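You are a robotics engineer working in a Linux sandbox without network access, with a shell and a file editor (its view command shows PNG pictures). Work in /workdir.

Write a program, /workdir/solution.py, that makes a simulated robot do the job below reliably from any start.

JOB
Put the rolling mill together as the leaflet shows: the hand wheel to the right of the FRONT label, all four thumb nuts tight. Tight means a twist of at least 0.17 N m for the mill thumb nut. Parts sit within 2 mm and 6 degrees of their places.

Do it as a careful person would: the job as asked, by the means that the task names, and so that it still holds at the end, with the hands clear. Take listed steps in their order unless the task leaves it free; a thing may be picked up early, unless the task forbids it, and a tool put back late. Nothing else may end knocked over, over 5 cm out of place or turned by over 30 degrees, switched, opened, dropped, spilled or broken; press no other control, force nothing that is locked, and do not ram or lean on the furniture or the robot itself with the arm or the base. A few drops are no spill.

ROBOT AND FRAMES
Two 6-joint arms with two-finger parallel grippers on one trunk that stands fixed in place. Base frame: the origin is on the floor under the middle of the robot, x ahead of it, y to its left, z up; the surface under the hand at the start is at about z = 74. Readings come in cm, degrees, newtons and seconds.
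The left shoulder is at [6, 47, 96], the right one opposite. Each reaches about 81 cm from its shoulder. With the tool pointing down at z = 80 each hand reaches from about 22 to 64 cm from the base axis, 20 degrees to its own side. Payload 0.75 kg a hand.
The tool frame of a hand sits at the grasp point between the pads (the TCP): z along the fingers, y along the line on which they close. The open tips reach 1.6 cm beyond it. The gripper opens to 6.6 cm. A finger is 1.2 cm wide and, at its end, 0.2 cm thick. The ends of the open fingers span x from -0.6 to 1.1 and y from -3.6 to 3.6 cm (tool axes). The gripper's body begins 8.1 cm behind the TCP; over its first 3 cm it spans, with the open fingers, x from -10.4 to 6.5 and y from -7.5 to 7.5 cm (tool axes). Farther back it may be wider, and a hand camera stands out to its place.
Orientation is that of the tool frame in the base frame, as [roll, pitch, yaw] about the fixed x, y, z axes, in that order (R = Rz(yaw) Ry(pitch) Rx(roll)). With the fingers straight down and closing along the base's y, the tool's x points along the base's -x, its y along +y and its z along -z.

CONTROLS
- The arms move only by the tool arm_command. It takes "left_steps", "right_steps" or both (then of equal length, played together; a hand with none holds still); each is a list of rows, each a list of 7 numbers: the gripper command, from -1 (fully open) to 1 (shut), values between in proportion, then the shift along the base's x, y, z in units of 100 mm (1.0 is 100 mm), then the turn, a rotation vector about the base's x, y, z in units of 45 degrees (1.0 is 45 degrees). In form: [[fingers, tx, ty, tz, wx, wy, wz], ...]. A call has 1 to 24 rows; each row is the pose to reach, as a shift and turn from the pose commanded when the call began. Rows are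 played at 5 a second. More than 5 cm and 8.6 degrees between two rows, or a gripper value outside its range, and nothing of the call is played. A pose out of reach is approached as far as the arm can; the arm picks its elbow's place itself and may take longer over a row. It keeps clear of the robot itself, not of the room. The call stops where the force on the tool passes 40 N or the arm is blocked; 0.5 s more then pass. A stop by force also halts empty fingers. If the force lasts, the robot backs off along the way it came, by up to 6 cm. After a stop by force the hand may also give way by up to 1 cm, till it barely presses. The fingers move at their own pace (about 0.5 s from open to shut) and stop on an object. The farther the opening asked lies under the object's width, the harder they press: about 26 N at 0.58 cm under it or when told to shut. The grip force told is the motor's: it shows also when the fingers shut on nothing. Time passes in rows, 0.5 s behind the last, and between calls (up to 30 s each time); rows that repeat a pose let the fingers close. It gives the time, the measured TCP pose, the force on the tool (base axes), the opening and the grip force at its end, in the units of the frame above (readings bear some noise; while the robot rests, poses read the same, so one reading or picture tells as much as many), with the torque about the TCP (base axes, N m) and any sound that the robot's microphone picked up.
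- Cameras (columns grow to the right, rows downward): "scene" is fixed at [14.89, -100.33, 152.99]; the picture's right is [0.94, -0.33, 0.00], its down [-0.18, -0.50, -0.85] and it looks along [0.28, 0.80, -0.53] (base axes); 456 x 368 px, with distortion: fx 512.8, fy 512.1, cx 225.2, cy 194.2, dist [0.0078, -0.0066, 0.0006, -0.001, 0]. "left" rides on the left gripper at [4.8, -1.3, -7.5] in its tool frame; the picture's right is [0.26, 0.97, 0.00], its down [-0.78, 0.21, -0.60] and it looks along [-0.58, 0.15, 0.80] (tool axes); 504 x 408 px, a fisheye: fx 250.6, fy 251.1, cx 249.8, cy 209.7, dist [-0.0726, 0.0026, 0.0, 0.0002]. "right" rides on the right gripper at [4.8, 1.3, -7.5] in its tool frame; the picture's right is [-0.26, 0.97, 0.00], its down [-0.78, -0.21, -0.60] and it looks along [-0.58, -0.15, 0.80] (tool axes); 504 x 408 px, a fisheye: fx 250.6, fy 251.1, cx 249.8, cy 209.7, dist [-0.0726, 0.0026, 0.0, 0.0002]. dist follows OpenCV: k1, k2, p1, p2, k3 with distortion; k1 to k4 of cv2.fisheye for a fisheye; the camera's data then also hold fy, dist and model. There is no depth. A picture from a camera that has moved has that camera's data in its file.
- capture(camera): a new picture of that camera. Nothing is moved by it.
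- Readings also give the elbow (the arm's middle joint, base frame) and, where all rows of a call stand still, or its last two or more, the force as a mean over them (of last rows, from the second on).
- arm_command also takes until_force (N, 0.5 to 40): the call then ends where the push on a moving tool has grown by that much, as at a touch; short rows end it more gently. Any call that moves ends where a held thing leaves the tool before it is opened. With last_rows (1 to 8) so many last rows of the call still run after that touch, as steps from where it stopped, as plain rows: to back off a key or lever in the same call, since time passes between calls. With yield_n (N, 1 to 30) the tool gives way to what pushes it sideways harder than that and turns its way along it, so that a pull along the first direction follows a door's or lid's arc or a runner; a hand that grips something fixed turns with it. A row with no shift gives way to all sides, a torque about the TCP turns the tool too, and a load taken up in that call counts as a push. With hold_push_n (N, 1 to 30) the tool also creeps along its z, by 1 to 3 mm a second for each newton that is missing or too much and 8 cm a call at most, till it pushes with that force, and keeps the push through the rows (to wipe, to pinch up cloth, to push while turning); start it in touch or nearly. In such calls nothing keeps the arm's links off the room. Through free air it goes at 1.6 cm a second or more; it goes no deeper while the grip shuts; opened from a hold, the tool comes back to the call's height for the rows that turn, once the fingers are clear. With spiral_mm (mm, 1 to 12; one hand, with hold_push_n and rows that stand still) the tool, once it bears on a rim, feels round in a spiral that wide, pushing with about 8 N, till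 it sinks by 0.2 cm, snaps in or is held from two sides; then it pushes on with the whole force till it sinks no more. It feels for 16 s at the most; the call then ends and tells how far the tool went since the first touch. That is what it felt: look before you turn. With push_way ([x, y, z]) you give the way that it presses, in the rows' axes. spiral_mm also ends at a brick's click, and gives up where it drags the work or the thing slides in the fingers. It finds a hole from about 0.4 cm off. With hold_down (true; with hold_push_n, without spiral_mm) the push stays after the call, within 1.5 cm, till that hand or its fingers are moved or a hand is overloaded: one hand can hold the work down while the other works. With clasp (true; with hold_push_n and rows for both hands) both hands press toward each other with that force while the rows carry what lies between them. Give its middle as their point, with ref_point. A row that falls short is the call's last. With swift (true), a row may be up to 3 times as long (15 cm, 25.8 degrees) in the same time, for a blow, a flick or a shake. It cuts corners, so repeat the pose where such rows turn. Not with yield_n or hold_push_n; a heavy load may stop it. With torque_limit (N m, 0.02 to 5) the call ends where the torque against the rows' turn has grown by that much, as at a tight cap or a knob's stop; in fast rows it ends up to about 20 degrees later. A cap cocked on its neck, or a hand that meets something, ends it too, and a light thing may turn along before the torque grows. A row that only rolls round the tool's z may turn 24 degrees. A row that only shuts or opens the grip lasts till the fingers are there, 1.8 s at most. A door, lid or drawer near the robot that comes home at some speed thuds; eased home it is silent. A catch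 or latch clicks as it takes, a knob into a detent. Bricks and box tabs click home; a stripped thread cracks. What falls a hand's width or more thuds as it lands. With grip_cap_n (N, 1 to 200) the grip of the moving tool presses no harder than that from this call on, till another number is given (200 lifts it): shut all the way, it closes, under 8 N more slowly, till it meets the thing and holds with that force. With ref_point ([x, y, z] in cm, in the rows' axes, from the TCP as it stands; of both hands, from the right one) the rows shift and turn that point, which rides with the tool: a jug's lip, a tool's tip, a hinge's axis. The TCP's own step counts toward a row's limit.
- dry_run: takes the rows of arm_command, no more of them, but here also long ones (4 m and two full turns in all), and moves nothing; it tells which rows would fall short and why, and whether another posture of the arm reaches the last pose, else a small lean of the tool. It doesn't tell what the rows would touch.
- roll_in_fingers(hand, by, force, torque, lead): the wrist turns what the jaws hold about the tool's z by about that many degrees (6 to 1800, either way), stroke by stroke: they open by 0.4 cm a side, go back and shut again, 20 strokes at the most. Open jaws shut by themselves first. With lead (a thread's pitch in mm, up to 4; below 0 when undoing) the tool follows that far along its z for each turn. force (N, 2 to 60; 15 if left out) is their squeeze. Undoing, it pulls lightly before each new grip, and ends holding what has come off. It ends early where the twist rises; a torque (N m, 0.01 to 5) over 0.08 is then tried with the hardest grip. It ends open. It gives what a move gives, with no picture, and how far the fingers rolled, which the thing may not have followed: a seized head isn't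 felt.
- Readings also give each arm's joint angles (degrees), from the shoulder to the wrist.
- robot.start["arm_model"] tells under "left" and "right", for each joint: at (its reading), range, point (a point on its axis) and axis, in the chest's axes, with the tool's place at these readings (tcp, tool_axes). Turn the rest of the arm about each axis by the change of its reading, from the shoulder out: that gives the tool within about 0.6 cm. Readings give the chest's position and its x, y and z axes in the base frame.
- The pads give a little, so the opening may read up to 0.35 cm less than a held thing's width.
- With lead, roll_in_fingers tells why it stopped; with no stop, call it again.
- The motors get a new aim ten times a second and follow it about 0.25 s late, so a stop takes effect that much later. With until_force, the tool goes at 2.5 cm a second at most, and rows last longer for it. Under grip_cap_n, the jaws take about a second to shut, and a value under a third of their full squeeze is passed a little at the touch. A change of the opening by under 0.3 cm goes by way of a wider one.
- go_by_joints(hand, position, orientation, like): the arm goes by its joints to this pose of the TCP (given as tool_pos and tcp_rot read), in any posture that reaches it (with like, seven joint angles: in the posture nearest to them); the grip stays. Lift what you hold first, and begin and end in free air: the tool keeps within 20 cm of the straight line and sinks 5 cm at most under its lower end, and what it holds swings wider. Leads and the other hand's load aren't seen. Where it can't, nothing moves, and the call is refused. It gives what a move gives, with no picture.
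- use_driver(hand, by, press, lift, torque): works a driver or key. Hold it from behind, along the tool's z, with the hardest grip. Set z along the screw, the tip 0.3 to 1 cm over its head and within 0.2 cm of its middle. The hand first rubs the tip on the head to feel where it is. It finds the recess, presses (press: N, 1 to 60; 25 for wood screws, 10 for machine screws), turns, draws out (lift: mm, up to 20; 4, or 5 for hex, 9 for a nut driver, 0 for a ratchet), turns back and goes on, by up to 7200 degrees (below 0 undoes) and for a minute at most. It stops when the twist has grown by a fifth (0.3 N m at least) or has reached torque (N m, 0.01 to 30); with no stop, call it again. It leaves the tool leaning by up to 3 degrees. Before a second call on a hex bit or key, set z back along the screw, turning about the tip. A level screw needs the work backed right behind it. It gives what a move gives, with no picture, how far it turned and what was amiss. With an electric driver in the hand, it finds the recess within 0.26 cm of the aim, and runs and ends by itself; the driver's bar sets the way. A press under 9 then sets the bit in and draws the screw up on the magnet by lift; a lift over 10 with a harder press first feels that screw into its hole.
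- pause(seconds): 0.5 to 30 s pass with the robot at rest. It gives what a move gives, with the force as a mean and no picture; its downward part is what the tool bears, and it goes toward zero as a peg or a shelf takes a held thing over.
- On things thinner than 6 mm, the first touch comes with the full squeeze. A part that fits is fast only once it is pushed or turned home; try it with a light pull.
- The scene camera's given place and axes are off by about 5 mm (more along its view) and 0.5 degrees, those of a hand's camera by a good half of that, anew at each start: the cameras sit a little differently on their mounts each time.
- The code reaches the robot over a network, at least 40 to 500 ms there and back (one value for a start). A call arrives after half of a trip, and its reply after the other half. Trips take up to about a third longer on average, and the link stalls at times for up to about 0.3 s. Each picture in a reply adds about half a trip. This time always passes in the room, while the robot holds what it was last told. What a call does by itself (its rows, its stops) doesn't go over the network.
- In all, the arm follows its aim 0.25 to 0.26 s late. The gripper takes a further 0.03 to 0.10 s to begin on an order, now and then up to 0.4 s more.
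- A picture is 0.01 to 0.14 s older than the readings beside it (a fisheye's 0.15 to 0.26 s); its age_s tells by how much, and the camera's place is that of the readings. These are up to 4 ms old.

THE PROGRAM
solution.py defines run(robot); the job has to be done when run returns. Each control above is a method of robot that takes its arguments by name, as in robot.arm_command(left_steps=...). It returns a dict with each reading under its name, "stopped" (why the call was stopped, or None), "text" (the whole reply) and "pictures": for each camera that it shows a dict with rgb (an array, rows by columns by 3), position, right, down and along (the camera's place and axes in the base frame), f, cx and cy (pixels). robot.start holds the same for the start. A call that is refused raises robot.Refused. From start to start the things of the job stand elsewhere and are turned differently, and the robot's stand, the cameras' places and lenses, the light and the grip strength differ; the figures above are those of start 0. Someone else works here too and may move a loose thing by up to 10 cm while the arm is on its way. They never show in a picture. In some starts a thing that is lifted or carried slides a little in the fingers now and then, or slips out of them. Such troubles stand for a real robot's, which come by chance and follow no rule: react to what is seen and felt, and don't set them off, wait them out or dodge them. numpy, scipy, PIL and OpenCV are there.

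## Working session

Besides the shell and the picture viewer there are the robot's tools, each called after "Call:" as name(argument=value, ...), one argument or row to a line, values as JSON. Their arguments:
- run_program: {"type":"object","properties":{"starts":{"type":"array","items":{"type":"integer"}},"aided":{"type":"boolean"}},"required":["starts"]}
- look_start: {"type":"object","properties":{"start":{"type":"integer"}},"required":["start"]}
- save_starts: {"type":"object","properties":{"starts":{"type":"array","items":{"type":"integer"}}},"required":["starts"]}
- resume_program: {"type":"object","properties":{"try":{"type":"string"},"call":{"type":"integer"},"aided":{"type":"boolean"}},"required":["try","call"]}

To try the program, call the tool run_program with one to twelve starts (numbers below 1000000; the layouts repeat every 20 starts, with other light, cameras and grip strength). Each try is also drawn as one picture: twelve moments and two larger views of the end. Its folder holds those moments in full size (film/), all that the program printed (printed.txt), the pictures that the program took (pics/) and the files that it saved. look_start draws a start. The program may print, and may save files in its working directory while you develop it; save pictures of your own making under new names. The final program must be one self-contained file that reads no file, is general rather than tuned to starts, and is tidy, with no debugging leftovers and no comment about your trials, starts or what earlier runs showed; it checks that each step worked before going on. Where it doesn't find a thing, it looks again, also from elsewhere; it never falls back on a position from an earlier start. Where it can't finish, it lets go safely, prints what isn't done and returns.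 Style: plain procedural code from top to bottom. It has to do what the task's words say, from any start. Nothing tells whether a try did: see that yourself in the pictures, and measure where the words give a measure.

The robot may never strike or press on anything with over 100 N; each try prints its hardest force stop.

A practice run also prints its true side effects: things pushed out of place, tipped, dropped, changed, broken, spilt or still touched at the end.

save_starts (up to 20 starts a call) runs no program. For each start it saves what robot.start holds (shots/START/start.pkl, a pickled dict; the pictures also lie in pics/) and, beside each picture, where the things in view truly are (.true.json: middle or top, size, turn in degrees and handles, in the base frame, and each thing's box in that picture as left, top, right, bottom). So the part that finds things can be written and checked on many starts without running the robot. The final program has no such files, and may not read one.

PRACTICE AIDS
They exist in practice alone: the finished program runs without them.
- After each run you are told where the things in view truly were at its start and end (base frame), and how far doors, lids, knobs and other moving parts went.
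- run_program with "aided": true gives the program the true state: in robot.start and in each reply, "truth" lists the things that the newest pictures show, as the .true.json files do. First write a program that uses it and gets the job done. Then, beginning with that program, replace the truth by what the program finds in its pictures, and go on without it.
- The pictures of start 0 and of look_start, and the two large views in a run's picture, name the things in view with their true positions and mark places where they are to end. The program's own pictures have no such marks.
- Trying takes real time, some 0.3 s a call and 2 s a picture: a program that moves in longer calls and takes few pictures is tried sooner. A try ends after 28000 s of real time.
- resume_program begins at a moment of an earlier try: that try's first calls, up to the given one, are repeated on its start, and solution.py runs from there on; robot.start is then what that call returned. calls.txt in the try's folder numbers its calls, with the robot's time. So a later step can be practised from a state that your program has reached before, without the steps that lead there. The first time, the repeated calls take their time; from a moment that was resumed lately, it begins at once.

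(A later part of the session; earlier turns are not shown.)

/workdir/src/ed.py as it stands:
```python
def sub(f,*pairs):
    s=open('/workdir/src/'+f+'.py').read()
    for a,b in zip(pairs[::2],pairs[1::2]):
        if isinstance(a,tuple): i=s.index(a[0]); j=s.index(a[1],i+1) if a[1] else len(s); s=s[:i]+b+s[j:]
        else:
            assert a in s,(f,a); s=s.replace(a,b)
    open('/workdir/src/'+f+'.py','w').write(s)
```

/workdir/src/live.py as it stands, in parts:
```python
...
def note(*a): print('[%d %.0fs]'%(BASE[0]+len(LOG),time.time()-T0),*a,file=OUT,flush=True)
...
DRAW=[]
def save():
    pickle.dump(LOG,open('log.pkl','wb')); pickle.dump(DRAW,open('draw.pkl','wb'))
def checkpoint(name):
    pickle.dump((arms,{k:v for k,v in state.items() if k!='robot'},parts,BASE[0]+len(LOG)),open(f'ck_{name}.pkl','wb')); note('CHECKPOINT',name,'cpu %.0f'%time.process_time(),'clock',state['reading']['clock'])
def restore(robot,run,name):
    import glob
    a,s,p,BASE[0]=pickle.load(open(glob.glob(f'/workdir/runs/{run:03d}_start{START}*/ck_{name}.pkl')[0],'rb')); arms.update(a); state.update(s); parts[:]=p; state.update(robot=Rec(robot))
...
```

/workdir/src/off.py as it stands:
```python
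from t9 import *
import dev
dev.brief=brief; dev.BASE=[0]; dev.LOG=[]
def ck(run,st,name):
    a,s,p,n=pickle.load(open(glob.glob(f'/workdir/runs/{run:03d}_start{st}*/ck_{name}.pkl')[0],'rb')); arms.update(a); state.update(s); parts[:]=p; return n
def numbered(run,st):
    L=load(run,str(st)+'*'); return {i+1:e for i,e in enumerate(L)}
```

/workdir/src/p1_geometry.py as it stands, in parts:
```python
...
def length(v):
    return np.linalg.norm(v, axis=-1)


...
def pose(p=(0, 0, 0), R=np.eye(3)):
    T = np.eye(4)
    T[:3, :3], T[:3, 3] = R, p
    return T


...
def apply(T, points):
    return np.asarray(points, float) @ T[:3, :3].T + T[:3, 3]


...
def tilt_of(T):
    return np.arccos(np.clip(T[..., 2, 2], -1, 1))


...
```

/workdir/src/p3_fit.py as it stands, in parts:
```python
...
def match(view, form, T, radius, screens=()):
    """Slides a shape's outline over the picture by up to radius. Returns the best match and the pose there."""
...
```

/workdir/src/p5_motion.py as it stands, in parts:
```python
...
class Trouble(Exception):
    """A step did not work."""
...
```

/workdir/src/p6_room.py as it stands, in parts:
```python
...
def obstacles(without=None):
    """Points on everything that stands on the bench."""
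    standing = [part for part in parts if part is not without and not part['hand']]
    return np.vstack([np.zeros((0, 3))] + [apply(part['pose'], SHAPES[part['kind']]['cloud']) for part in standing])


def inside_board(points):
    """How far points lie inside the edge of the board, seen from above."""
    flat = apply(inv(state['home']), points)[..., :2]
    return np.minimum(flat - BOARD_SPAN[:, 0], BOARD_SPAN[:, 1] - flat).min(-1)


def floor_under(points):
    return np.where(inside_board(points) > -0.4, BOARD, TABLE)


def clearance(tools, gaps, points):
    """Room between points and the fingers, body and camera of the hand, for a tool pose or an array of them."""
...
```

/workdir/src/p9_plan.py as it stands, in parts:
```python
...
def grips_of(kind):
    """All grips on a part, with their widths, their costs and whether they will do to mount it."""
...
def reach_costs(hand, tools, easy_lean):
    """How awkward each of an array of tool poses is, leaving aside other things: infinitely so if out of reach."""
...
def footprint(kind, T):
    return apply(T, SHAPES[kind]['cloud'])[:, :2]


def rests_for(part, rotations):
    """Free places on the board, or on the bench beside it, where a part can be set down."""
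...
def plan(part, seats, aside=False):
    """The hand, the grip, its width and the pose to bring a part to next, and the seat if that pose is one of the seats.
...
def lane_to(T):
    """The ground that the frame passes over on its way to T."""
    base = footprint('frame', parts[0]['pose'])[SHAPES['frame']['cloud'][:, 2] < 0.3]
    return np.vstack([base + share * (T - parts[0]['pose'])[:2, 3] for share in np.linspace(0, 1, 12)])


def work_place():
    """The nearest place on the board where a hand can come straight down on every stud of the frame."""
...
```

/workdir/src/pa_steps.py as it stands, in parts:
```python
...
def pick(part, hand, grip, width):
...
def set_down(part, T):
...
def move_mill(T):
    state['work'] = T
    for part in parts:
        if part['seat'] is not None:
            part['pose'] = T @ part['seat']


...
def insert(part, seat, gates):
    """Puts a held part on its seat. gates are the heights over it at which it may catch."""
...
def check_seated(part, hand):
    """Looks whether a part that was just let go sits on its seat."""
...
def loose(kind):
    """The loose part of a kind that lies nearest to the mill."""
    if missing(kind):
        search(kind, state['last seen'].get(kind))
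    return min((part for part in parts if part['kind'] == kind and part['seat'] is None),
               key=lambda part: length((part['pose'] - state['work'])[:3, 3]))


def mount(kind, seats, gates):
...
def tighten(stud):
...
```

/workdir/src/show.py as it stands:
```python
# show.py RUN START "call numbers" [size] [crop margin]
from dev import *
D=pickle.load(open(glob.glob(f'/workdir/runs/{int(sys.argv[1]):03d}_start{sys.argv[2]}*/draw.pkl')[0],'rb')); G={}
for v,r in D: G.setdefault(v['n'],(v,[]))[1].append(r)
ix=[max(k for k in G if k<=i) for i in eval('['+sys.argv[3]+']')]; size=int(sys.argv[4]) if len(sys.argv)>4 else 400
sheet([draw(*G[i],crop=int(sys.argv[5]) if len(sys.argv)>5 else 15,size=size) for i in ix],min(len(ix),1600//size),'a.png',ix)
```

```bash
cd /workdir; grep -v " find " runs/016_start19/out.txt | tr -s ' '
```

```text
[53 100s] frame 0.65 13 0.85 [48.53 17.64 74.8 0. 0. -0.28]
[56 109s] label 20 20 2.4952766531713904
[56 121s] []
[56 121s] CHECKPOINT survey cpu 19 clock 81.0
[56 123s] plan bronze [ 57.95 24.97 75.61 0.21 -0.84 113.42] cost 10.0 left [ 39.87 31.69 75.58 0. 0. 180. ] lean 10 10 3.0 12
[58 137s] pick 0.60 [ 57.97 24.87 75.6 -0.67 -2.05 113.23] [-0.1 0.02 -0.01 -1.26 0.06 -0.17]
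[70 152s] held 0.52 [ 0.13 0.03 -0.36 -1.6 2.13 0.36] 3.18
[72 162s] down [-0.14 0.14 0.24 0.2 0.7 0.05]
[74 167s] plan bronze [ 40.01 31.54 75.58 0. 0. 180. ] cost 1.4 left seat lean 5 5 2.45 3
[76 172s] pick 0.66 [ 40.05 31.56 75.72 0.66 0.68 -179.55] [-0.04 -0.02 0.14 -0.44 0.42 0.45]
[82 183s] held 0.60 [-0.02 0.02 0. -0.98 -0.18 -0.64] 2.42
[84 191s] held 0.48 [ 0.02 -0.01 -0.03 0.28 -0.63 0.03] 2.42
[84 191s] mill 0.60 265 [-0.05 -0.01 0.09 0.08 0.24 -0.2 ]
[84 191s] line [-0.15 0.07 8.41] [-0.15 -0.59 0.05]
[86 194s] held 0.50 [-0. 0. -0. 0.04 -0.22 0.07] 2.42
[86 194s] mill 0.60 271 [-0.01 -0.01 -0.01 0.01 0.13 0.15]
[86 194s] line [-0.06 -0.01 7.62] [ 0.22 -0.26 -0.22]
[90 201s] lower 6.75 [ 0.05 -0. 7.14] [-6.4, 3.7, 5.0] 2.42
[91 219s] feel [-0.06 0.07 6.33] [-3.4, 2.5, -1.5] 2.42
[92 222s] lower 5.43 [-0.03 0.01 5.42] [1.8, -1.6, 2.7] 2.42
[93 225s] lower 4.11 [-0.05 0. 4.2 ] [0.8, -0.9, 3.3] 2.42
[94 228s] lower 2.79 [-0.02 0.01 2.96] [1.2, -1.1, 3.2] 2.42
[95 232s] lower 1.47 [-0.02 -0.02 1.62] [1.1, 0.2, 3.1] 2.42
[96 235s] lower 0.15 [-0.07 0.03 0.22] [-0.1, 1.8, 2.7] 2.42
[97 237s] lower -0.20 [-0.02 0.02 0.17] [-15.1, 11.5, 4.0] 2.42
[101 244s] mill 0.57 314 [-0.01 0.02 0.04 0.11 -0.08 -0.06]
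[101 244s] SEATED 0.70 68 [ 0. 0.02 0.13 -0.3 -0.36 -0.37] ([49.0, 13.8, 79.0], 89.0, 0)
[101 244s] CHECKPOINT 0 cpu 22 clock 156.5
[101 244s] plan bronze [ 29.07 52.54 74.88 3.41 1.21 102.52] cost 3.0 left seat lean 4 5 2.45 3
[103 251s] pick 0.58 [ 28.97 52.58 75.03 4.57 1.23 102.07] [ 0.07 0.1 0.14 0.64 -0.79 -0.43]
[110 262s] held 0.59 [ 0.02 0.01 0.22 -0.74 0.67 -0.34] 2.4
[112 268s] held 0.51 [ 0.01 -0. 0.21 -0.47 -1.02 -0.16] 2.29
[112 268s] mill 0.53 239 [-0.05 -0.01 -0.1 0.05 0.1 0.33]
[112 268s] line [-0.25 0.1 8.05] [ 0.62 -0.25 -0.59]
[120 276s] held 0.50 [-0. 0. 0. -0.21 -0.37 0.09] 2.29
[120 276s] mill 0.52 251 [-0.01 -0. 0.02 -0.01 0.18 -0.16]
[120 276s] line [-0.01 -0.03 7.53] [-0.46 -0.57 0.1 ]
[126 284s] lower 6.75 [-0.03 0.11 6.97] [-9.9, 4.6, -0.2] 2.29
[127 286s] lower 5.43 [-0.02 0.05 5.51] [0.4, 0.2, 2.3] 2.29
[128 288s] lower 4.11 [-0.02 0.07 4.18] [2.4, -1.2, 2.5] 2.29
[129 290s] lower 2.79 [-0.03 0.07 3.05] [4.1, -2.3, 3.6] 2.29
[130 292s] lower 1.47 [-0.04 0.05 1.78] [4.0, -1.8, 2.8] 2.29
[131 304s] feel [-0.07 0.08 1.4 ] [7.1, -3.2, 1.7] 2.29
[132 307s] lower 0.15 [-0.05 0.07 0.29] [2.1, -1.2, 3.3] 2.29
[133 310s] lower -0.20 [-0.03 0.04 0.23] [-7.0, 4.2, 6.7] 2.29
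[137 315s] mill 0.50 289 [-0. 0.05 -0.01 -0. -0.15 0.15]
[137 315s] SEATED 0.60 49 [0.03 0.03 0.12 0.33 0.48 0.02] ([49.0, 22.2, 79.0], -90.0, 0)
[137 315s] CHECKPOINT 1 cpu 23 clock 203.8
[137 316s] plan wheel [50.04 38.76 77.62 -0.34 4.43 -0.32] cost 1.5 left seat lean 7 5 3.0 13
[139 321s] pick 0.67 [49.99 38.76 77.9 0.28 5.72 -0.46] [-0.07 -0.01 0.27 0.62 1.29 -0.11]
[146 334s] held 0.31 [ 0.48 -0.02 0.1 -0.75 5.81 1.08] 2.95
[148 339s] held 0.30 [ 0.1 0.01 -0.07 -0.38 0.31 0.6 ] 2.94
[148 339s] mill 0.55 182 [ 0.11 0.08 0.08 -0.14 0.04 -0.2 ]
[148 339s] line [-0.37 -0.09 8.42] [ 0.72 -0.26 -0.56]
[155 349s] held 0.29 [ 0.02 -0. -0.03 0.4 0.34 0.08] 2.94
[155 349s] mill 0.53 180 [-0.01 -0.04 -0.04 -0.19 -0.16 0.05]
[155 349s] line [0.03 0.03 7.55] [ 0.85 0.28 -0.19]
[163 357s] lower 6.75 [0. 0.06 6.52] [7.8, -5.3, -3.9] 2.94
[164 359s] lower 5.47 [0.09 0.14 5.35] [0.8, -0.6, -0.8] 2.94
[165 362s] lower 4.20 [0.2 0.21 4.12] [0.6, 0.2, 0.7] 2.94
[166 365s] lower 2.93 [0.15 0.22 2.8 ] [1.5, -0.4, 0.6] 2.94
[167 367s] lower 1.65 [0.23 0.2 1.66] [1.1, 0.6, -0.4] 2.94
[168 369s] held 0.41 [ 0.06 0.03 -0.3 -1.2 2.44 -0.26] 2.94
[168 369s] mill 0.49 223 [-0.02 -0.02 0.03 0.11 0.01 -0.17]
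[168 369s] line [0.28 0.36 1.97] [ 2.36 -1.08 1.02]
[177 398s] held 0.51 [-0.03 -0.03 -0.07 -1.3 1.23 -0.02] 2.94
[177 398s] mill 0.47 237 [ 0.03 0.03 0.01 -0. -0.03 0.03]
[177 398s] line [0.09 0.3 1.87] [ 1.26 -0.69 0.87]
[186 423s] held 0.52 [ 0.01 -0. -0.02 -0.74 0.32 0.14] 2.94
[186 423s] mill 0.43 230 [ 0.02 -0.03 0.01 -0.01 -0.06 0.01]
[186 423s] line [0.19 0.3 1.67] [-0.45 -0.45 0.83]
[195 448s] held 0.51 [ 0.02 0. -0.01 -0.13 0.21 0.05] 2.94
[195 448s] mill 0.41 232 [ 0.01 -0.05 -0. 0.03 -0.01 -0.09]
[195 448s] line [0.05 0.32 1.6 ] [-0.37 -0.19 0.59]
[204 476s] lower 0.85 [0.15 0.14 1.51] [2.1, 11.3, 11.2] 2.96
[205 496s] feel [-0.01 0.01 1.38] [1.9, 12.0, 8.2] 2.95
[206 513s] feel [-0.01 -0.09 1.25] [3.5, 10.9, 8.5] 2.94
[208 522s] held 0.37 [ 0.08 -0.03 -0.04 -1.22 1.87 1.23] 2.94
[208 522s] mill 0.46 183 [ 0.02 -0.18 -0.06 0.23 -0.2 0.57]
[208 522s] line [-2.1 -2.91 8.12] [ 0.23 -1.02 -4.79]
[217 535s] held 0.42 [ 0. 0.03 -0.01 -1.08 0.31 -0.01] 2.94
[217 535s] mill 0.55 165 [-0.03 -0.09 0.03 -0.66 0.42 -0.57]
[217 535s] line [-0.47 -0.82 7.48] [ 1.32 -1.14 0.1 ]
[223 544s] held 0.41 [-0.04 0.01 0.01 -1.49 0.27 0.42] 2.94
[223 544s] mill 0.53 192 [ 0.04 -0.04 -0.07 -0.24 -0.04 -0.02]
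[223 544s] line [-0.04 -0.07 7.61] [ 1.26 -1.57 -0.03]
[231 556s] lower 6.75 [-0.11 -0.14 6.76] [-4.7, 0.8, -3.1] 2.94
[232 558s] lower 5.47 [-0.06 -0.29 6.23] [-2.2, 1.9, 7.0] 2.94
[233 575s] feel [-0.1 -0.32 6.22] [1.0, -0.1, 6.5] 2.94
[234 593s] feel [-0.14 -0.26 6.16] [0.2, -0.7, 5.1] 2.94
[236 599s] held 0.54 [-0.43 0.03 0.13 -0.29 -2.43 -0.7 ] 2.94
[236 599s] mill 0.53 193 [-0.02 -0. 0.01 -0.09 0. 0.05]
[236 599s] line [-0.04 -0.52 7.92] [-2.13 -0.07 0.99]
[239 604s] held 0.64 [-0.14 0.01 0.07 -0.52 0.4 0.06] 2.94
[239 604s] mill 0.53 199 [ 0.01 0.08 0.06 0.58 0.04 -0.01]
[239 604s] line [-0.01 -0.13 7.67] [ 0.59 -1.07 -0.15]
[243 610s] lower 6.75 [-0.01 0.18 6.5 ] [-5.8, 1.9, -2.2] 2.94
[244 611s] lower 5.47 [ 0.15 -0.02 5.56] [1.3, -0.3, -0.1] 2.94
[245 613s] lower 4.20 [ 0.08 -0.02 4.33] [1.4, -0.3, -0.9] 2.94
[246 614s] lower 2.93 [ 0.08 -0. 3.05] [2.3, -0.5, -0.2] 2.94
[247 616s] lower 1.65 [ 0.07 -0.01 1.74] [2.4, -1.3, 0.2] 2.94
[248 617s] held 0.64 [-0.01 -0. 0. -0.73 0.22 0.22] 2.94
[248 617s] mill 0.34 255 [-0.01 0.01 0.01 0.17 -0.24 -0.1 ]
[248 617s] line [ 0.1 -0.02 1.74] [-0.29 -0.35 0.02]
[256 628s] lower 0.85 [-0.16 0.05 0.98] [-6.8, 3.9, -1.4] 2.94
[257 632s] lower 0.15 [-0.09 -0.03 0.23] [-8.3, 3.3, 0.4] 2.94
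[258 635s] lower -0.20 [-0.04 -0.05 0.12] [-9.8, 6.6, 1.3] 2.94
[262 643s] mill 0.43 291 [ 0.02 -0.03 -0.03 -0.2 -0.13 0.3 ]
[262 643s] SEATED 0.55 131 [-0.07 -0.13 -0.2 -0.75 0.8 -0.42] ([49.0, 16.8, 79.8], -91.0, 6)
[262 643s] CHECKPOINT 2 cpu 26 clock 348.8
[262 645s] plan double [65.29 29.32 75.58 -1.92 -1.01 72.25] cost 7.5 left [41.37 31.68 76.33 0. 0. 30. ] lean 12 10 3.0 9
[264 653s] pick 0.66 [65.18 29.37 75.57 0.04 -0.66 72.78] [ 0.02 0.11 -0. 1.68 -0.82 0.51]
[270 663s] held 0.67 [-0.06 -0.01 0.01 0.61 1.01 0.02] 2.54
[272 673s] down [ 0.06 -0.16 0.17 -0.03 -0.13 -0.2 ]
[274 678s] plan double [41.5 31.57 76.33 0. 0. 30. ] cost 1.4 left seat lean 0 0 2.45 3
[276 683s] pick 0.57 [41.49 31.47 76.5 0.64 -0.36 29.85] [-0.06 -0.08 0.17 0.52 -0.51 -0.15]
[282 694s] held 0.57 [-0.07 0.03 0.06 -0.1 1.71 -0.34] 2.42
[284 701s] held 0.55 [ 0.06 -0.03 -0.06 -0.05 -0.99 -0.05] 2.42
[284 701s] mill 0.56 224 [-0.15 -0.02 -0.05 0.4 0.31 -0.31]
[284 701s] line [-0.4 0.14 6.7 ] [ 0.33 -0.36 -0.05]
[287 705s] held 0.54 [-0.01 0.01 0.01 -0.29 -0.25 0.23] 2.42
[287 705s] mill 0.55 235 [ 0.04 -0.03 0.09 -0.12 -0.01 0.03]
[287 705s] line [-0.01 0.04 5.92] [ 0.15 -0.19 0.09]
[295 717s] lower 5.18 [ 0.07 -0.05 5.57] [-4.2, 3.8, 4.6] 2.42
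[296 735s] feel [-0.12 0.06 4.95] [-2.2, 2.2, 0.9] 2.42
[297 739s] lower 4.00 [-0.05 0.04 3.92] [1.5, -1.1, 1.6] 2.42
[298 742s] lower 2.83 [-0.07 -0.01 2.93] [2.9, -1.2, 2.2] 2.42
[299 746s] lower 1.65 [-0.04 0.03 1.63] [1.2, -1.1, 2.0] 2.42
[300 749s] lower 0.85 [-0.06 -0.01 0.83] [2.4, -0.8, 1.8] 2.42
[301 753s] lower 0.15 [-0.04 -0. 0.19] [-1.6, 2.2, 4.6] 2.42
[302 755s] lower -0.20 [ 0.01 -0.05 0.14] [5.9, -5.4, 9.2] 2.42
[306 764s] mill 0.55 282 [ 0.02 -0.01 -0.01 0.07 -0.2 -0.06]
[306 764s] SEATED 0.63 62 [-0.02 0.03 0.12 0.34 1.1 -0.11] ([49.0, 13.5, 81.3], 90.0, 0)
[306 764s] CHECKPOINT 3 cpu 30 clock 411.0
[306 764s] plan double [41.87 41.66 76.37 1.67 0.54 39.94] cost 1.3 left seat lean 2 0 2.45 3
[308 770s] pick 0.58 [41.82 41.48 76.51 2.01 0.16 40.16] [-0.16 -0.1 0.14 0.18 -0.46 0.23]
[314 783s] held 0.47 [ 0.02 -0.01 -0.03 1.7 -0.46 0.26] 2.42
[316 790s] held 0.59 [-0.02 0.02 0.04 -0.61 0.67 -0.16] 2.42
[316 790s] mill 0.49 232 [-0.06 -0.05 -0.03 -0.11 0.19 0.18]
[316 790s] line [ 0.1 -0.02 6.91] [0.67 0.67 0.04]
[320 797s] held 0.58 [-0.01 0.01 0. -0.69 -0.15 -0.05] 2.42
[320 797s] mill 0.47 233 [ 0.01 0.03 0.09 -0.39 0.04 -0.51]
[320 797s] line [-0.02 -0.11 5.99] [0.86 0.07 0.62]
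[328 810s] lower 5.18 [-0.06 0.05 5.14] [4.1, -3.7, 0.8] 2.42
[329 813s] lower 4.00 [-0.04 0.04 4.06] [1.8, -2.1, 2.0] 2.42
[330 817s] lower 2.83 [-0.03 0. 2.89] [0.4, -1.1, 2.8] 2.42
[331 821s] lower 1.65 [-0.05 0.01 1.74] [2.4, -2.1, 2.8] 2.42
[332 824s] lower 0.85 [-0.06 0.02 0.9 ] [1.7, -2.6, 2.1] 2.42
[333 827s] lower 0.15 [-0.04 0.02 0.37] [-9.0, 4.7, 1.7] 2.42
[334 831s] lower -0.20 [ 0.01 -0.01 0.05] [2.1, -1.5, 6.2] 2.42
[338 839s] mill 0.53 274 [ 0.02 0.03 -0.08 0.48 -0.13 0.53]
[338 839s] SEATED 0.53 91 [ 0.03 -0. 0.1 0.42 1.4 -0.5 ] ([49.0, 21.9, 81.3], 90.0, 0)
[338 839s] CHECKPOINT 4 cpu 30 clock 447.4
[338 840s] plan roller [ 57.35 38.61 77.79 -1.09 -10.02 -1.83] cost 1.3 left seat lean 2 0 3.0 12
[340 846s] pick 0.57 [57.35 38.54 77.89 -1.02 -9.44 -0.69] [ 0.02 -0.07 0.1 0.16 0.57 1.13]
[347 855s] held 0.58 [ 0.01 0.02 -0.05 1.05 0.12 0. ] 2.92
[349 861s] held 0.57 [-0. -0.01 0. 0.78 -0.1 0.02] 2.92
[349 861s] mill 0.58 175 [ 0.08 0.07 0.03 -0.07 0.13 -0.05]
[349 861s] line [-0.29 -0.35 5.54] [ 0.2 0.77 -0.15]
[352 864s] held 0.60 [-0.01 0.02 0.03 0.37 -0.29 0.11] 2.92
[352 864s] mill 0.54 186 [ 0.01 -0.04 -0.04 -0.08 -0.18 -0.06]
[352 864s] line [ 0.08 -0.01 4.61] [-0.31 0.6 -0.19]
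[355 868s] lower 3.65 [-0.01 -0.06 3.62] [1.8, -1.1, 0.2] 2.92
[356 870s] lower 2.65 [-0.14 -0.07 2.61] [0.4, 0.1, -0.8] 2.92
[357 871s] lower 1.65 [-0.17 -0.07 1.52] [0.9, -2.3, 0.8] 2.92
[358 872s] held 0.54 [ 0.01 -0.02 -0.05 -0.47 0.4 -0.32] 2.92
[358 872s] mill 0.57 212 [-0.04 -0.01 0.02 0.04 0.18 -0.1 ]
[358 872s] line [-0.19 -0.04 1.54] [ 0.42 -0.21 0.22]
[364 881s] held 0.56 [-0. 0.01 0.01 -0.48 -0.09 0.11] 2.92
[364 881s] mill 0.55 208 [ 0.09 -0.02 0.06 -0.02 -0.2 0.09]
[364 881s] line [-0.01 0.01 1.64] [-0.09 -0.01 -0.4 ]
[365 884s] lower 0.85 [ 0.16 -0.12 1.48] [3.1, -0.7, 1.5] 2.92
[366 899s] feel [-0.38 0.16 0.69] [-4.4, 3.3, -4.1] 2.92
[367 901s] lower 0.15 [-0.05 -0.05 0.43] [-7.9, 5.1, -1.7] 2.92
[368 904s] lower -0.20 [ 0.04 -0.04 0.39] [-2.0, 2.3, 1.0] 2.92
[370 910s] held 0.55 [-0.01 0.01 0.04 0.56 -1.85 0.4 ] 2.92
[370 911s] mill 0.55 172 [-0.04 0.03 -0.03 0.04 0.15 -0.05]
[370 911s] line [-0.02 0.02 5.17] [-2.01 0.1 -0.43]
[374 916s] held 0.63 [-0. 0.01 -0.01 0.57 0.07 0.05] 2.92
[374 916s] mill 0.56 179 [-0.02 -0.01 0.01 0. 0.02 0.07]
[374 916s] line [0.01 0.04 4.36] [0.02 0.15 0.04]
[380 926s] lower 3.65 [-0.04 0.26 3.4 ] [-0.9, 1.0, -1.2] 2.92
[381 928s] lower 2.65 [-0.03 0.04 2.57] [1.4, -1.6, 0.4] 2.92
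[382 930s] lower 1.65 [-0.08 0.04 1.64] [1.7, -1.8, -0.6] 2.92
[383 931s] held 0.56 [ 0. -0.01 -0. -0.61 0.08 -0.11] 2.92
[383 931s] mill 0.56 207 [-0.04 -0.02 -0.05 -0.05 0.01 -0.06]
[383 931s] line [-0.06 0.06 1.68] [-0.09 -0.52 0.16]
[388 939s] lower 0.85 [-0.08 0.12 0.84] [-11.2, 8.2, -3.6] 2.92
[389 942s] lower 0.15 [-0.07 0.08 0.25] [2.2, -0.9, 0.3] 2.92
[390 945s] lower -0.20 [ 0.02 -0. 0.17] [1.0, 0.3, 2.2] 2.92
[394 952s] mill 0.56 239 [ 0.05 0.06 0.04 0.11 -0.09 -0.11]
[394 952s] SEATED 0.52 130 [ 0.03 -0.07 -0.02 0.25 0.96 0.32] ([49.0, 17.7, 82.9], -90.0, 13)
[394 953s] CHECKPOINT 5 cpu 32 clock 511.5
[394 953s] plan cap [64.45 36.52 75.22 0.3 -1.42 49.24] cost 1.5 left seat lean 1 0 2.45 3
[396 958s] pick 0.57 [64.41 36.39 75.14 -1.59 -0.97 48.81] [-0.12 -0.05 -0.08 -1.49 1.16 -0.41]
[403 970s] held 0.49 [-0.02 0.03 -0.29 -0.7 0.05 -0.32] 2.42
[405 981s] held 0.43 [ 0.02 -0.02 -0.03 1.68 -0.35 -0.26] 2.42
[405 981s] mill 0.59 215 [-0.08 -0.12 -0.04 -0.13 -0.25 -0.12]
[405 981s] line [ 0.07 -0.02 4.39] [-1.8 -0.43 -0.18]
[409 987s] held 0.45 [ 0.01 0.01 -0. -0.66 0.33 0.15] 2.42
[409 987s] mill 0.55 224 [-0.01 0.02 0.02 0.06 0.04 0.07]
[409 987s] line [-0.06 0.05 2.99] [ 0.16 0.52 -0.24]
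[417 1001s] lower 2.10 [0.11 0.05 2.18] [1.9, -0.2, 2.3] 2.42
[418 1005s] lower 1.65 [0.04 0.05 1.77] [9.5, -7.0, -3.9] 2.42
[419 1010s] lower 0.85 [0.02 0.05 0.89] [-1.6, 1.7, 1.8] 2.42
[420 1014s] lower 0.15 [0.07 0.05 0.25] [1.9, -0.9, 3.8] 2.42
[421 1017s] lower -0.20 [0.09 0.03 0.12] [10.2, -8.4, 5.4] 2.42
[425 1025s] mill 0.57 257 [0.02 0.05 0.02 0.16 0.16 0.09]
[425 1025s] SEATED 0.49 78 [-0.09 -0.02 0.07 -0.57 0.1 -0.83] ([49.0, 13.5, 84.1], 89.0, 0)
[425 1025s] CHECKPOINT 6 cpu 33 clock 549.0
[425 1025s] plan cap [36.37 39.72 76. 0.66 -0.2 45.22] cost 1.3 left seat lean 1 0 2.45 3
[427 1030s] pick 0.68 [36.18 39.54 76.13 2.4 0.48 45.34] [-0.27 0.01 0.13 1.82 -0.04 0.12]
[433 1043s] held 0.59 [ 0.01 0.01 -0.02 1.33 0.24 -0.14] 2.42
[435 1050s] held 0.61 [ 0.02 -0.01 -0.01 1.07 -0.04 0.52] 2.42
[435 1050s] mill 0.54 218 [-0.04 -0.02 -0.06 0. -0.02 0.35]
[435 1050s] line [-0.31 0.2 3.39] [-0.3 0.68 -0.61]
[440 1059s] held 0.68 [-0. 0. -0. -0.04 -0.21 0.08] 2.42
[440 1059s] mill 0.51 227 [ 0.01 -0.04 0. -0.25 0.03 -0.22]
[440 1059s] line [-0. -0.01 2.97] [ 0.31 -0.52 0.1 ]
[441 1062s] lower 2.10 [-0.01 -0.01 2.16] [1.6, -1.4, 1.7] 2.42
[442 1065s] lower 1.65 [-0.02 0.05 1.65] [1.5, -0.1, 2.5] 2.42
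[443 1068s] lower 0.85 [-0.01 0.01 0.85] [2.4, -0.9, 2.9] 2.42
[444 1073s] lower 0.15 [-0.01 0. 0.21] [0.8, -1.5, 2.3] 2.42
[445 1076s] lower -0.20 [0. 0. 0.17] [-2.6, 2.2, 6.2] 2.42
[449 1088s] mill 0.48 236 [ 0.01 0.05 -0. 0.25 0.04 0.01]
[449 1088s] SEATED 0.58 85 [ 0.02 0.03 0.1 1.07 0.33 -0.1 ] ([49.0, 21.9, 84.1], -90.0, 0)
[449 1088s] CHECKPOINT 7 cpu 34 clock 577.5
```

```bash
cd /workdir/src
python - <<'E'
from ed import sub
sub('p9_plan',"4.08","4.2","4.84","4.95","y, 6.4)","y, 6.52)","7.92","8.05","9.12","9.25","(7.2,)","(7.1,)","(5.63, 1.3)","(5.5, 1.3)","(2.55, 1.3)","(2.4, 1.3)","(7.2, 1.3)","(6.6, 1.3)","(4.1, 1.3)","(3.5, 1.3)")
sub('p7_sight',("    start = match(view","    DRAW.append"),"""    starts = [seen] + [match(view, form, seen, radius, screens)[1]] if radius else [seen]
    reaches = (12, 7, 4, 3, 2) if radius > 1 and length(form['corners']).max() > 5 else (6, 4, 3, 2)
    result = max((fit(view, form, seen, slack, screens, reaches, start) for start in starts), key=lambda r: r['score'])
""")
sub('p5_motion',"""        arm['lags'] = lags.mean(0) + np.outer(""","""        middle = np.clip(lags.mean(0), FIRST_LAGS[1] - 1.5 * DEG, FIRST_LAGS[0] + 1.5 * DEG)
        arm['lags'] = middle + np.outer(""","tries=7","tries=5")
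sub('pa_steps',"0.03 if near else 0.05","0.04 if near else 0.08")
E
cat > /workdir/lg <<'E'
#!/bin/bash
# lg RUN START [from-call to-call]
f=$(ls -d /workdir/runs/$(printf %03d $1)_start$2* | head -1)/out.txt
if [ -n "$3" ]; then awk -v a=$3 -v b=${4:-99999} '{ if (match($0,/^\[[0-9]+/)) n=substr($0,2,RLENGTH-1)+0; if (n>=a && n<=b) print }' $f; else grep -v -E "\] +(lower|held|mill|line|find|pick|down) " $f; fi | tr -s ' ' | sed 's/\[ /[/g; s/ \]/]/g; s/\([ [-]\)0\.\([0-9]\)/\1.\2/g' | cut -c1-220
E
chmod +x /workdir/lg
cat > ../solution.py <<'E'
exec(open('/workdir/src/live.py').read())
def run(robot):
  try:
    restore(robot,16,7)
    for k,step in list(enumerate(STEPS))[8:13]:
        mount(*step); checkpoint(k)
    tighten(STUDS[3])
  except Exception: note(traceback.format_exc())
  finally: save()
E
tail -2 ../runs/016_start19/calls.txt | cut -c1-200
```

```text
448 577.5 s arm_command
449 577.6 s capture
```

Call:
resume_program(
  try="016_start19",
  call=449,
  aided=true,
)

```text
start 19: the program ran to its end; ended at 578 s after 0 calls; force stops 0; side effects: none; picture: runs/017_start19/film.png
truly, at the start (base frame, cm): bronze bearing block middle [58.4, 25.3, 75.6], turned 24.0 degrees; bronze bearing block middle [29.4, 52.8, 74.8], turned 13.0 degrees; hand wheel roller middle [50.4, 38.1, 77.9], turned -90.0 degrees; double bearing block middle [42.3, 41.9, 76.3], turned 130.0 degrees; double bearing block middle [65.7, 29.8, 75.5], turned 163.0 degrees; plain roller middle [57.7, 39.0, 77.9], turned -90.0 degrees; blue bearing cap middle [64.7, 36.8, 75.2], turned -41.0 degrees; blue bearing cap middle [36.7, 39.9, 76.0], turned -44.0 degrees; mill yoke middle [58.0, -5.0, 77.1], turned 37.0 degrees; adjusting gear middle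 [30.7, -13.2, 75.6], turned 50.0 degrees; adjusting gear middle [41.8, -3.1, 75.8], turned 76.0 degrees; gap handle middle [41.8, -15.6, 76.4], turned -175.0 degrees; mill thumb nut middle [35.0, 24.0, 75.5], turned -90.0 degrees; mill thumb nut middle [36.2, 19.9, 75.5], turned 67.0 degrees; mill thumb nut middle [34.2, 11.8, 75.5], turned -70.0 degrees; mill thumb nut middle [36.2, 3.0, 75.5], turned 131.0 degrees
truly, at the end (base frame, cm): bronze bearing block middle [49.0, 13.5, 79.0], turned 90.0 degrees; hand wheel roller middle [49.0, 16.8, 79.7], turned -90.0 degrees; double bearing block middle [49.0, 21.9, 81.3], turned 90.0 degrees; double bearing block middle [49.0, 13.5, 81.3], turned 90.0 degrees; plain roller middle [49.0, 17.7, 82.8], turned -90.0 degrees; blue bearing cap middle [49.0, 13.5, 84.1], turned 89.0 degrees; blue bearing cap middle [49.0, 21.9, 84.1], turned -90.0 degrees; mill yoke middle [58.1, -5.1, 77.0], turned 38.0 degrees; adjusting gear middle [30.7, -13.3, 75.5], turned 50.0 degrees; adjusting gear middle [41.8, -3.2, 75.8], turned 76.0 degrees; gap handle middle [41.8, -15.6, 76.4], turned -175.0 degrees; mill thumb nut middle [35.0, 23.9, 75.5], turned -90.0 degrees; mill thumb nut middle [36.2, 19.8, 75.5], turned 67.0 degrees; mill thumb nut middle [34.2, 11.7, 75.5], turned -70.0 degrees; mill thumb nut middle [36.2, 2.9, 75.5], turned 131.0 degrees; mill frame middle [49.0, 17.7, 81.1], turned -90.0 degrees
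```

```bash
cd /workdir; ./lg 17 19 0
```

```text
[449 1017s] plan yoke [57.41 -5.45 76.96 13.65 7.16 125.39] cost inf left seat lean 13 0 3.0 1
[449 1017s] Traceback (most recent call last):
 File "solution.py", line 6, in run
 mount(*step); checkpoint(k)
 ~~~~~^^^^^^^
 File "/workdir/src/pa_steps.py", line 219, in mount
 hand, grip, width, goal, seat = plan(part, seats)
 ~~~~^^^^^^^^^^^^^
 File "/workdir/src/p9_plan.py", line 135, in plan
 raise Trouble(f'there is no way to grip the {kind}')
<run_path>.Trouble: there is no way to grip the yoke
```

```bash
cd /workdir/src; export OMP_NUM_THREADS=1 OPENBLAS_NUM_THREADS=1
cat > t17.py <<'E'
from off import *
ck(16,19,7); p=loose('yoke'); G,W,C,E=grips_of('yoke')
for h in SIDE:
    c=reach_costs(h,p['pose']@G,35); u=np.flatnonzero(c<np.inf)
    if len(u):
        own=apply(p['pose'],SHAPES['yoke']['cloud'])
        print(h,np.c_[W[u],c[u],180-tilt_of(p['pose']@G[u])/DEG,180-tilt_of(G[u])/DEG,clearance(p['pose']@G[u],W[u]+PLAY,obstacles(p)),clearance(p['pose']@G[u],W[u]+PLAY,own)][np.argsort(c[u]+C[u])][:9])
print([T[:2,3].round() for T,_ in rests_for(p,[np.eye(3)])])
E
python t17.py
```

```text
left [[ 0.7   3.86 53.38 60.   -2.81  0.44]
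 [ 0.7   3.94 53.78 65.    0.83  0.32]
 [ 0.7   4.35 58.27 65.   -3.35  0.42]
 [ 0.7   4.44 58.75 70.    0.88  0.33]]
right [[ 3.    0.54 25.7  35.    0.85  0.7 ]
 [ 3.    0.76 30.52 40.    0.86  0.73]
 [ 3.    1.02 35.39 45.    0.87  0.73]
 [ 3.    1.86 20.96 30.    0.84  0.69]
 [ 3.    2.83 40.28 50.    0.88  0.72]
 [ 0.7   0.54 25.7  35.    0.91  0.41]
 [ 0.7   0.65 27.57 40.    0.81  0.43]
 [ 0.7   0.76 30.52 40.    0.96  0.43]
 [ 0.7   0.89 27.57 40.    0.9   0.34]]
[array([38., 39.]), array([52., 57.]), array([56., 57.]), array([47., 57.]), array([43., 57.]), array([38., 35.]), array([38., 57.])]
```

```bash
cd /workdir; ls runs/016_start19/film; cp runs/016_start19/film.png v/a.png; python -c "
import cv2; im=cv2.imread('v/a.png'); print(im.shape)"
```

```text
00_0s.png
01_27s.png
02_53s.png
03_78s.png
04_117s.png
05_145s.png
06_197s.png
07_246s.png
08_305s.png
09_378s.png
10_469s.png
11_578s.png
(1000, 1280, 3)
```

View /workdir/v/a.png

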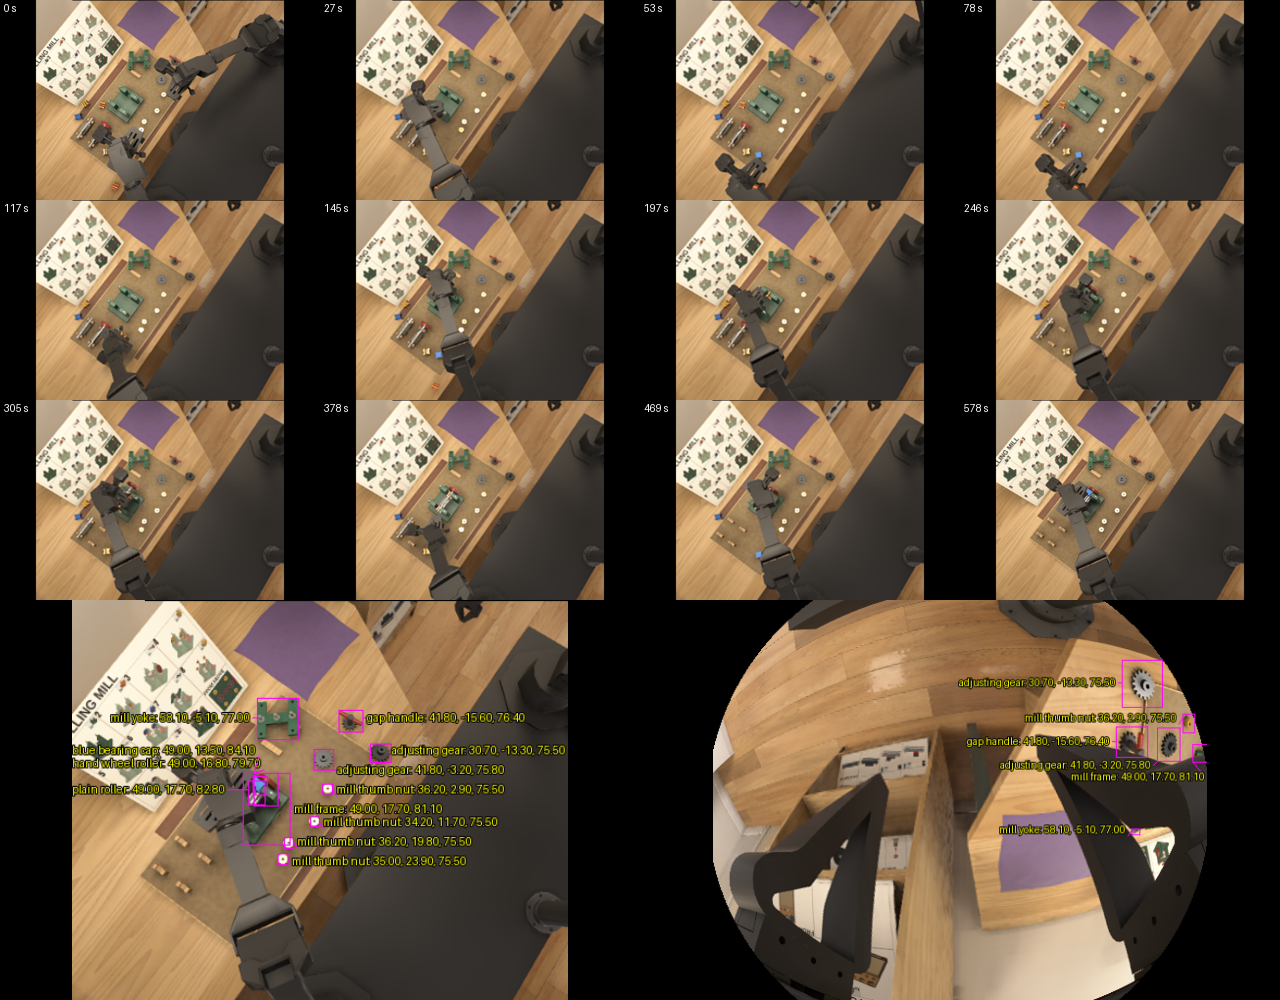

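```bash
cd /workdir/src; export OMP_NUM_THREADS=1 OPENBLAS_NUM_THREADS=1
python - <<'E'
from ed import sub
sub('p9_plan',("def rests_for","def lyings"),'''def is_small(part):
    """Whether a part is loose and easily moved out of the way."""
    return part['seat'] is None and part['kind'] not in ('board', 'yoke', *ROLLERS)


def rests_for(part, rotations):
    """Places on the board, or on the bench beside it, where a part can be set down, with their costs."""
    corners = SHAPES[part['kind']]['corners']
    radius = length(corners[:, :2]).max()
    spots = apply(state['home'], [(x, y, 0) for x in np.arange(0.75 * radius - 18, 10, 1.5) for y in np.arange(-28, 43, 1.5)])
    costs = 0.02 * (length(spots - part['pose'][:3, 3]) + length(spots - state['work'][:3, 3]))
    room = cKDTree(state['lane']).query(spots[:, :2])[0] - radius
    for other in parts:
        if other is not part:
            apart = cKDTree(footprint(other['kind'], other['pose'])).query(spots[:, :2])[0] - radius
            yields = (apart < 1.2) & (is_small(other) and not is_small(part))
            costs, room = costs + REGRIP_COST * yields, np.where(yields, room, np.minimum(room, apart))
    costs += 0.6 * np.maximum(4 - room, 0)
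    free = (room > 1.4 - 0.1 * radius) & ((inside_board(spots) > 0.75 * radius + 1.2) | (inside_board(spots) < -radius - 0.8))
    chosen = []
    for k in np.argsort(costs):
        if free[k] and all(length(spots[k] - spots[j]) > 4 for j in chosen):
            chosen.append(k)
    return [(pose((*spots[k, :2], floor_under(spots[k]) - (corners @ R[2]).min()), R), costs[k])
            for k in chosen[:40] for R in rotations]


''',"""        around = np.vstack([later if k else points, apply(places[k], SHAPES[kind]['cloud'])])
""","""        around = later if k else points
        if k > len(seats):
            around = around[length(around - places[k][:3, 3]) > length(SHAPES[kind]['corners']).max()]
        around = np.vstack([around, apply(places[k], SHAPES[kind]['cloud'])])
""")
sub('pa_steps',("def mount(","# ------------------------------------------------------"),'''def clear_ground(ground, spared=None):
    """Sets aside the small parts that lie on some ground. Tells whether there were any."""
    state['lane'] = ground
    in_the_way = [part for part in parts if is_small(part) and part is not spared
                  and cKDTree(ground).query(footprint(part['kind'], part['pose']))[0].min() < 1.1]
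    for part in in_the_way:
        seats = next(seats for kind, seats, _ in STEPS if kind == part['kind'])
        hand, grip, width, goal, _ = plan(part, seats, aside=True)
        pick(part, hand, grip, width)
        set_down(part, goal)
    state['lane'] = ground[:0]
    return bool(in_the_way)


def mount(kind, seats, gates):
    part = loose(kind)
    for _ in range(7):
        hand, grip, width, goal, seat = plan(part, seats)
        if seat is not None:
            pick(part, hand, grip, width)
            insert(part, seat, gates)
            return check_seated(part, hand)
        if not clear_ground(footprint(kind, goal), part):
            pick(part, hand, grip, width)
            set_down(part, goal)
    raise Trouble(f'the {kind} cannot be brought to the mill')


''')
sub('t16',("    state['work']=W=",None),'''    W=state['work']=work_place(); out=[]
    def done(p,T,seat=None):
        out.append('%s%s%s(%s)'%(p['kind'][:2],N[-1][4][0].upper(),'' if seat is None else '!',N[-1][3][5:] if seat is None else N[-1][6].split()[2])); p['pose'],p['seat']=T,seat
    dev.pick=dev.check_seated=lambda *a:0; dev.set_down=done; dev.insert=lambda p,seat,g:done(p,W@seat,seat)
    clear_ground(lane_to(W)); out=[str(len(out))+'|']; move_mill(W)
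    for st in STEPS:
        try: mount(*st)
        except Trouble: out.append('FAIL'); done(loose(st[0]),W@st[1][0],st[1][0])
    print(s,W[:2,3],' '.join(o for o in out if '!' not in o or int(o[5:-1])>25),round(time.time()-t0),flush=True)
''')
E
python t16.py "[2,7,8,19]" > /tmp/a.txt & python t16.py "[12,13,16,18]" > /tmp/b.txt; wait; cat /tmp/a.txt /tmp/b.txt
```

```text
2 [45. 15.] 4| FAIL yoR(15.9) yoL(13.6) geR!(35) geR(8.8) haR(6.4) 16
7 [40. 10.] 4| brL(15.2) yoR(20.8) yoR!(30) nuL!(30) geR!(35) 15
8 [40. 10.] 5| yoR(18.3) yoR!(30) geR!(35) 13
19 [48. 19.] 0| brL(8.8) doL(7.4) geL(7.5) nuL(4.8) yoR(10.0) haR(5.9) 24
12 [42. 12.] 3| brL(9.1) caL!(30) haL(5.8) yoR(16.4) yoL!(30) geR(7.4) 18
13 [40. 10.] 6| caL(10.0) yoR(18.6) yoR!(30) geR!(35) 19
16 [40. 10.] 6| brL(9.0) yoR(19.2) yoR!(30) geR!(35) 19
18 [38.  8.] 3| brL(9.0) doL(10.5) yoR(15.3) geR!(30) 34
```

Call:
resume_program(
  try="016_start19",
  call=449,
  aided=true,
)

```text
start 19: the program ran to its end; ended at 775 s after 116 calls; force stops 0; side effects: none; picture: runs/018_start19/film.png
truly, at the start (base frame, cm): bronze bearing block middle [58.4, 25.3, 75.6], turned 24.0 degrees; bronze bearing block middle [29.4, 52.8, 74.8], turned 13.0 degrees; hand wheel roller middle [50.4, 38.1, 77.9], turned -90.0 degrees; double bearing block middle [42.3, 41.9, 76.3], turned 130.0 degrees; double bearing block middle [65.7, 29.8, 75.5], turned 163.0 degrees; plain roller middle [57.7, 39.0, 77.9], turned -90.0 degrees; blue bearing cap middle [64.7, 36.8, 75.2], turned -41.0 degrees; blue bearing cap middle [36.7, 39.9, 76.0], turned -44.0 degrees; mill yoke middle [58.0, -5.0, 77.1], turned 37.0 degrees; adjusting gear middle [30.7, -13.2, 75.6], turned 50.0 degrees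; adjusting gear middle [41.8, -3.1, 75.8], turned 76.0 degrees; gap handle middle [41.8, -15.6, 76.4], turned -175.0 degrees; mill thumb nut middle [35.0, 24.0, 75.5], turned -90.0 degrees; mill thumb nut middle [36.2, 19.9, 75.5], turned 67.0 degrees; mill thumb nut middle [34.2, 11.8, 75.5], turned -70.0 degrees; mill thumb nut middle [36.2, 3.0, 75.5], turned 131.0 degrees
truly, at the end (base frame, cm): hand wheel roller middle [49.0, 16.8, 79.7], turned -90.0 degrees; double bearing block middle [49.0, 13.5, 81.3], turned 90.0 degrees; plain roller middle [49.0, 17.7, 82.8], turned -90.0 degrees; blue bearing cap middle [49.0, 13.5, 84.1], turned 89.0 degrees; mill yoke middle [48.9, 17.7, 86.7], turned -90.0 degrees; adjusting gear middle [30.7, -13.3, 75.5], turned 50.0 degrees; adjusting gear middle [42.4, 32.1, 75.8], turned 128.0 degrees; gap handle middle [41.8, -15.6, 76.4], turned -175.0 degrees; mill thumb nut middle [35.0, 23.9, 75.5], turned -90.0 degrees; mill thumb nut middle [36.2, 19.8, 75.5], turned 67.0 degrees; mill thumb nut middle [34.2, 11.7, 75.5], turned -70.0 degrees; mill thumb nut middle [32.2, 6.4, 75.5], turned 134.0 degrees; mill frame middle [49.0, 17.7, 81.1], turned -90.0 degrees; brown work board middle [46.0, 17.9, 75.9], turned -90.0 degrees; rolling mill leaflet middle [79.4, 12.5, 87.3], turned -88.0 degrees
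```

```bash
cd /workdir; ./lg 18 19
```

```text
[449 1s] plan yoke [57.41 -5.45 76.96 13.65 7.16 125.39] cost 18.2 right [39.16 -1.31 76.15 0. 0. 120.] lean 21 30 3.0 4
[449 12s] plan gear [41.16 -3.43 75.83 .08 -.61 8.22] cost 7.6 left [41.58 31.68 75.8 0. 0. 60.] lean 10 10 2.0 376
[463 71s] plan nut [35.56 2.68 75.52 -1.89 -.96 -2.13] cost 5.0 left [31.37 6.23 75.5 0. 0. 0.] lean 2 0 2.35 18
[478 103s] plan yoke [57.41 -5.45 76.96 13.65 7.16 125.39] cost 11.3 right [40.66 -2.82 76.15 0. 0. 180.] lean 21 30 3.0 5
[495 149s] plan yoke [40.76 -2.57 76.15 0. 0. 180.] cost 2.2 left seat lean 5 5 3.0 3
[518 197s] feel [.06 -.1 2.23] [-.5, -.2, 3.7] .74
[519 210s] feel [.05 -.09 2.22] [-1.8, -.4, 4.1] .74
[534 239s] !! arm_command stopped in row 1 (left hand): the held thing left the tool; the commanded pose is now the measured one []
[535 242s] feel [.07 .07 3.42] [-2.5, 2.7, .3] .0
[536 244s] feel [-.11 .24 3.57] [-12.8, 10.3, -2.6] .0
[546 256s] feel [-.12 .78 2.02] [-.3, 1.0, -2.5] .0
[547 267s] feel [.32 .19 2.06] [8.1, -5.0, -.4] .0
[563 287s] feel [.06 -.07 2.38] [-11.0, 7.9, 4.8] .0
[564 297s] feel [-.25 .26 2.39] [1.2, -2.8, 10.8] .0
[565 299s] Traceback (most recent call last):
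 File "solution.py", line 6, in run
 mount(*step); checkpoint(k)
 ~~~~~^^^^^^^
 File "/workdir/src/pa_steps.py", line 236, in mount
 insert(part, seat, gates)
 ~~~~~~^^^^^^^^^^^^^^^^^^^
 File "/workdir/src/pa_steps.py", line 196, in insert
 raise Trouble(f'the {part["kind"]} does not go in')
<run_path>.Trouble: the yoke does not go in
```

```bash
cd /workdir; ./lg 18 19 450 534 | grep -v plan; cd src; python show.py 18 19 "480,490,497,504,507,523" 500
```

```text
[451 32s] pick .55 [41.12 -3.63 75.84 -.24 .03 8.37] [-.07 -.2 .01 -.28 .66 .15]
[459 49s] held .42 [.05 .01 -.11 .4 .2 .1] 1.92
[461 62s] down [.2 -.21 .12 -.32 -.16 -.04]
[465 79s] pick .63 [35.56 2.54 75.61 -2.53 -1.99 -1.36] [.01 -.14 .09 -.62 -1.05 .76]
[474 92s] held .59 [.03 .01 -.12 -.23 4.13 -.06] 2.21
[476 97s] down [.1 -.14 .34 -.01 -.25 .02]
[481 115s] pick .67 [57.4 -5.64 77.18 14.06 7.24 126.03] [-.12 .15 .22 .22 -.19 .67]
[491 131s] held .57 [-.01 0. -.18 .06 -.33 -.12] 2.98
[493 140s] down [-.1 -.24 .72 -.5 .3 .15]
[498 155s] pick .76 [40.8 -2.53 76.33 -.65 -.48 -179.85] [-.04 -.04 .18 .31 -.42 .15]
[505 162s] held .64 [.02 0. -.09 -.08 .3 .14] 2.98
[508 169s] held .55 [-.02 0. -.02 .09 .36 -.01] 2.98
[508 169s] mill .68 31 [.09 .03 .07 -.06 .04 .56]
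[508 169s] line [-.21 -.19 3.65] [.2 .09 -.41]
[514 178s] held .14 [-.02 .12 -.03 -3.18 -2.17 -2.23] .74
[514 178s] mill .77 36 [-.01 -.01 .09 .12 .08 -.15]
[514 178s] line [-0. .01 2.54] [-1.28 -4.33 2.24]
[517 185s] lower 1.75 [-0. .01 2.23] [-10.7, 7.8, 1.3] .74
[518 197s] feel [.06 -.1 2.23] [-.5, -.2, 3.7] .74
[519 210s] feel [.05 -.09 2.22] [-1.8, -.4, 4.1] .74
[521 214s] held .19 [-.29 -.12 .11 -2.04 -1.53 .59] .74
[521 215s] mill .75 50 [.01 -.07 -.01 .09 .03 -.49]
[521 215s] line [-.21 -.14 2.78] [-1.59 -1.55 -.18]
[528 228s] held .14 [-.07 -.04 -.01 -.73 -4.93 1.83] .74
[528 228s] mill .73 29 [.02 -.01 -.01 .01 -.04 .02]
[528 228s] line [-.15 -.08 2.54] [-4.31 -.94 -1.67]
[534 239s] !! arm_command stopped in row 1 (left hand): the held thing left the tool; the commanded pose is now the measured one []
[534 239s] lower 1.75 [.15 .18 3.26] [-4.5, 3.1, -.7] .0
```

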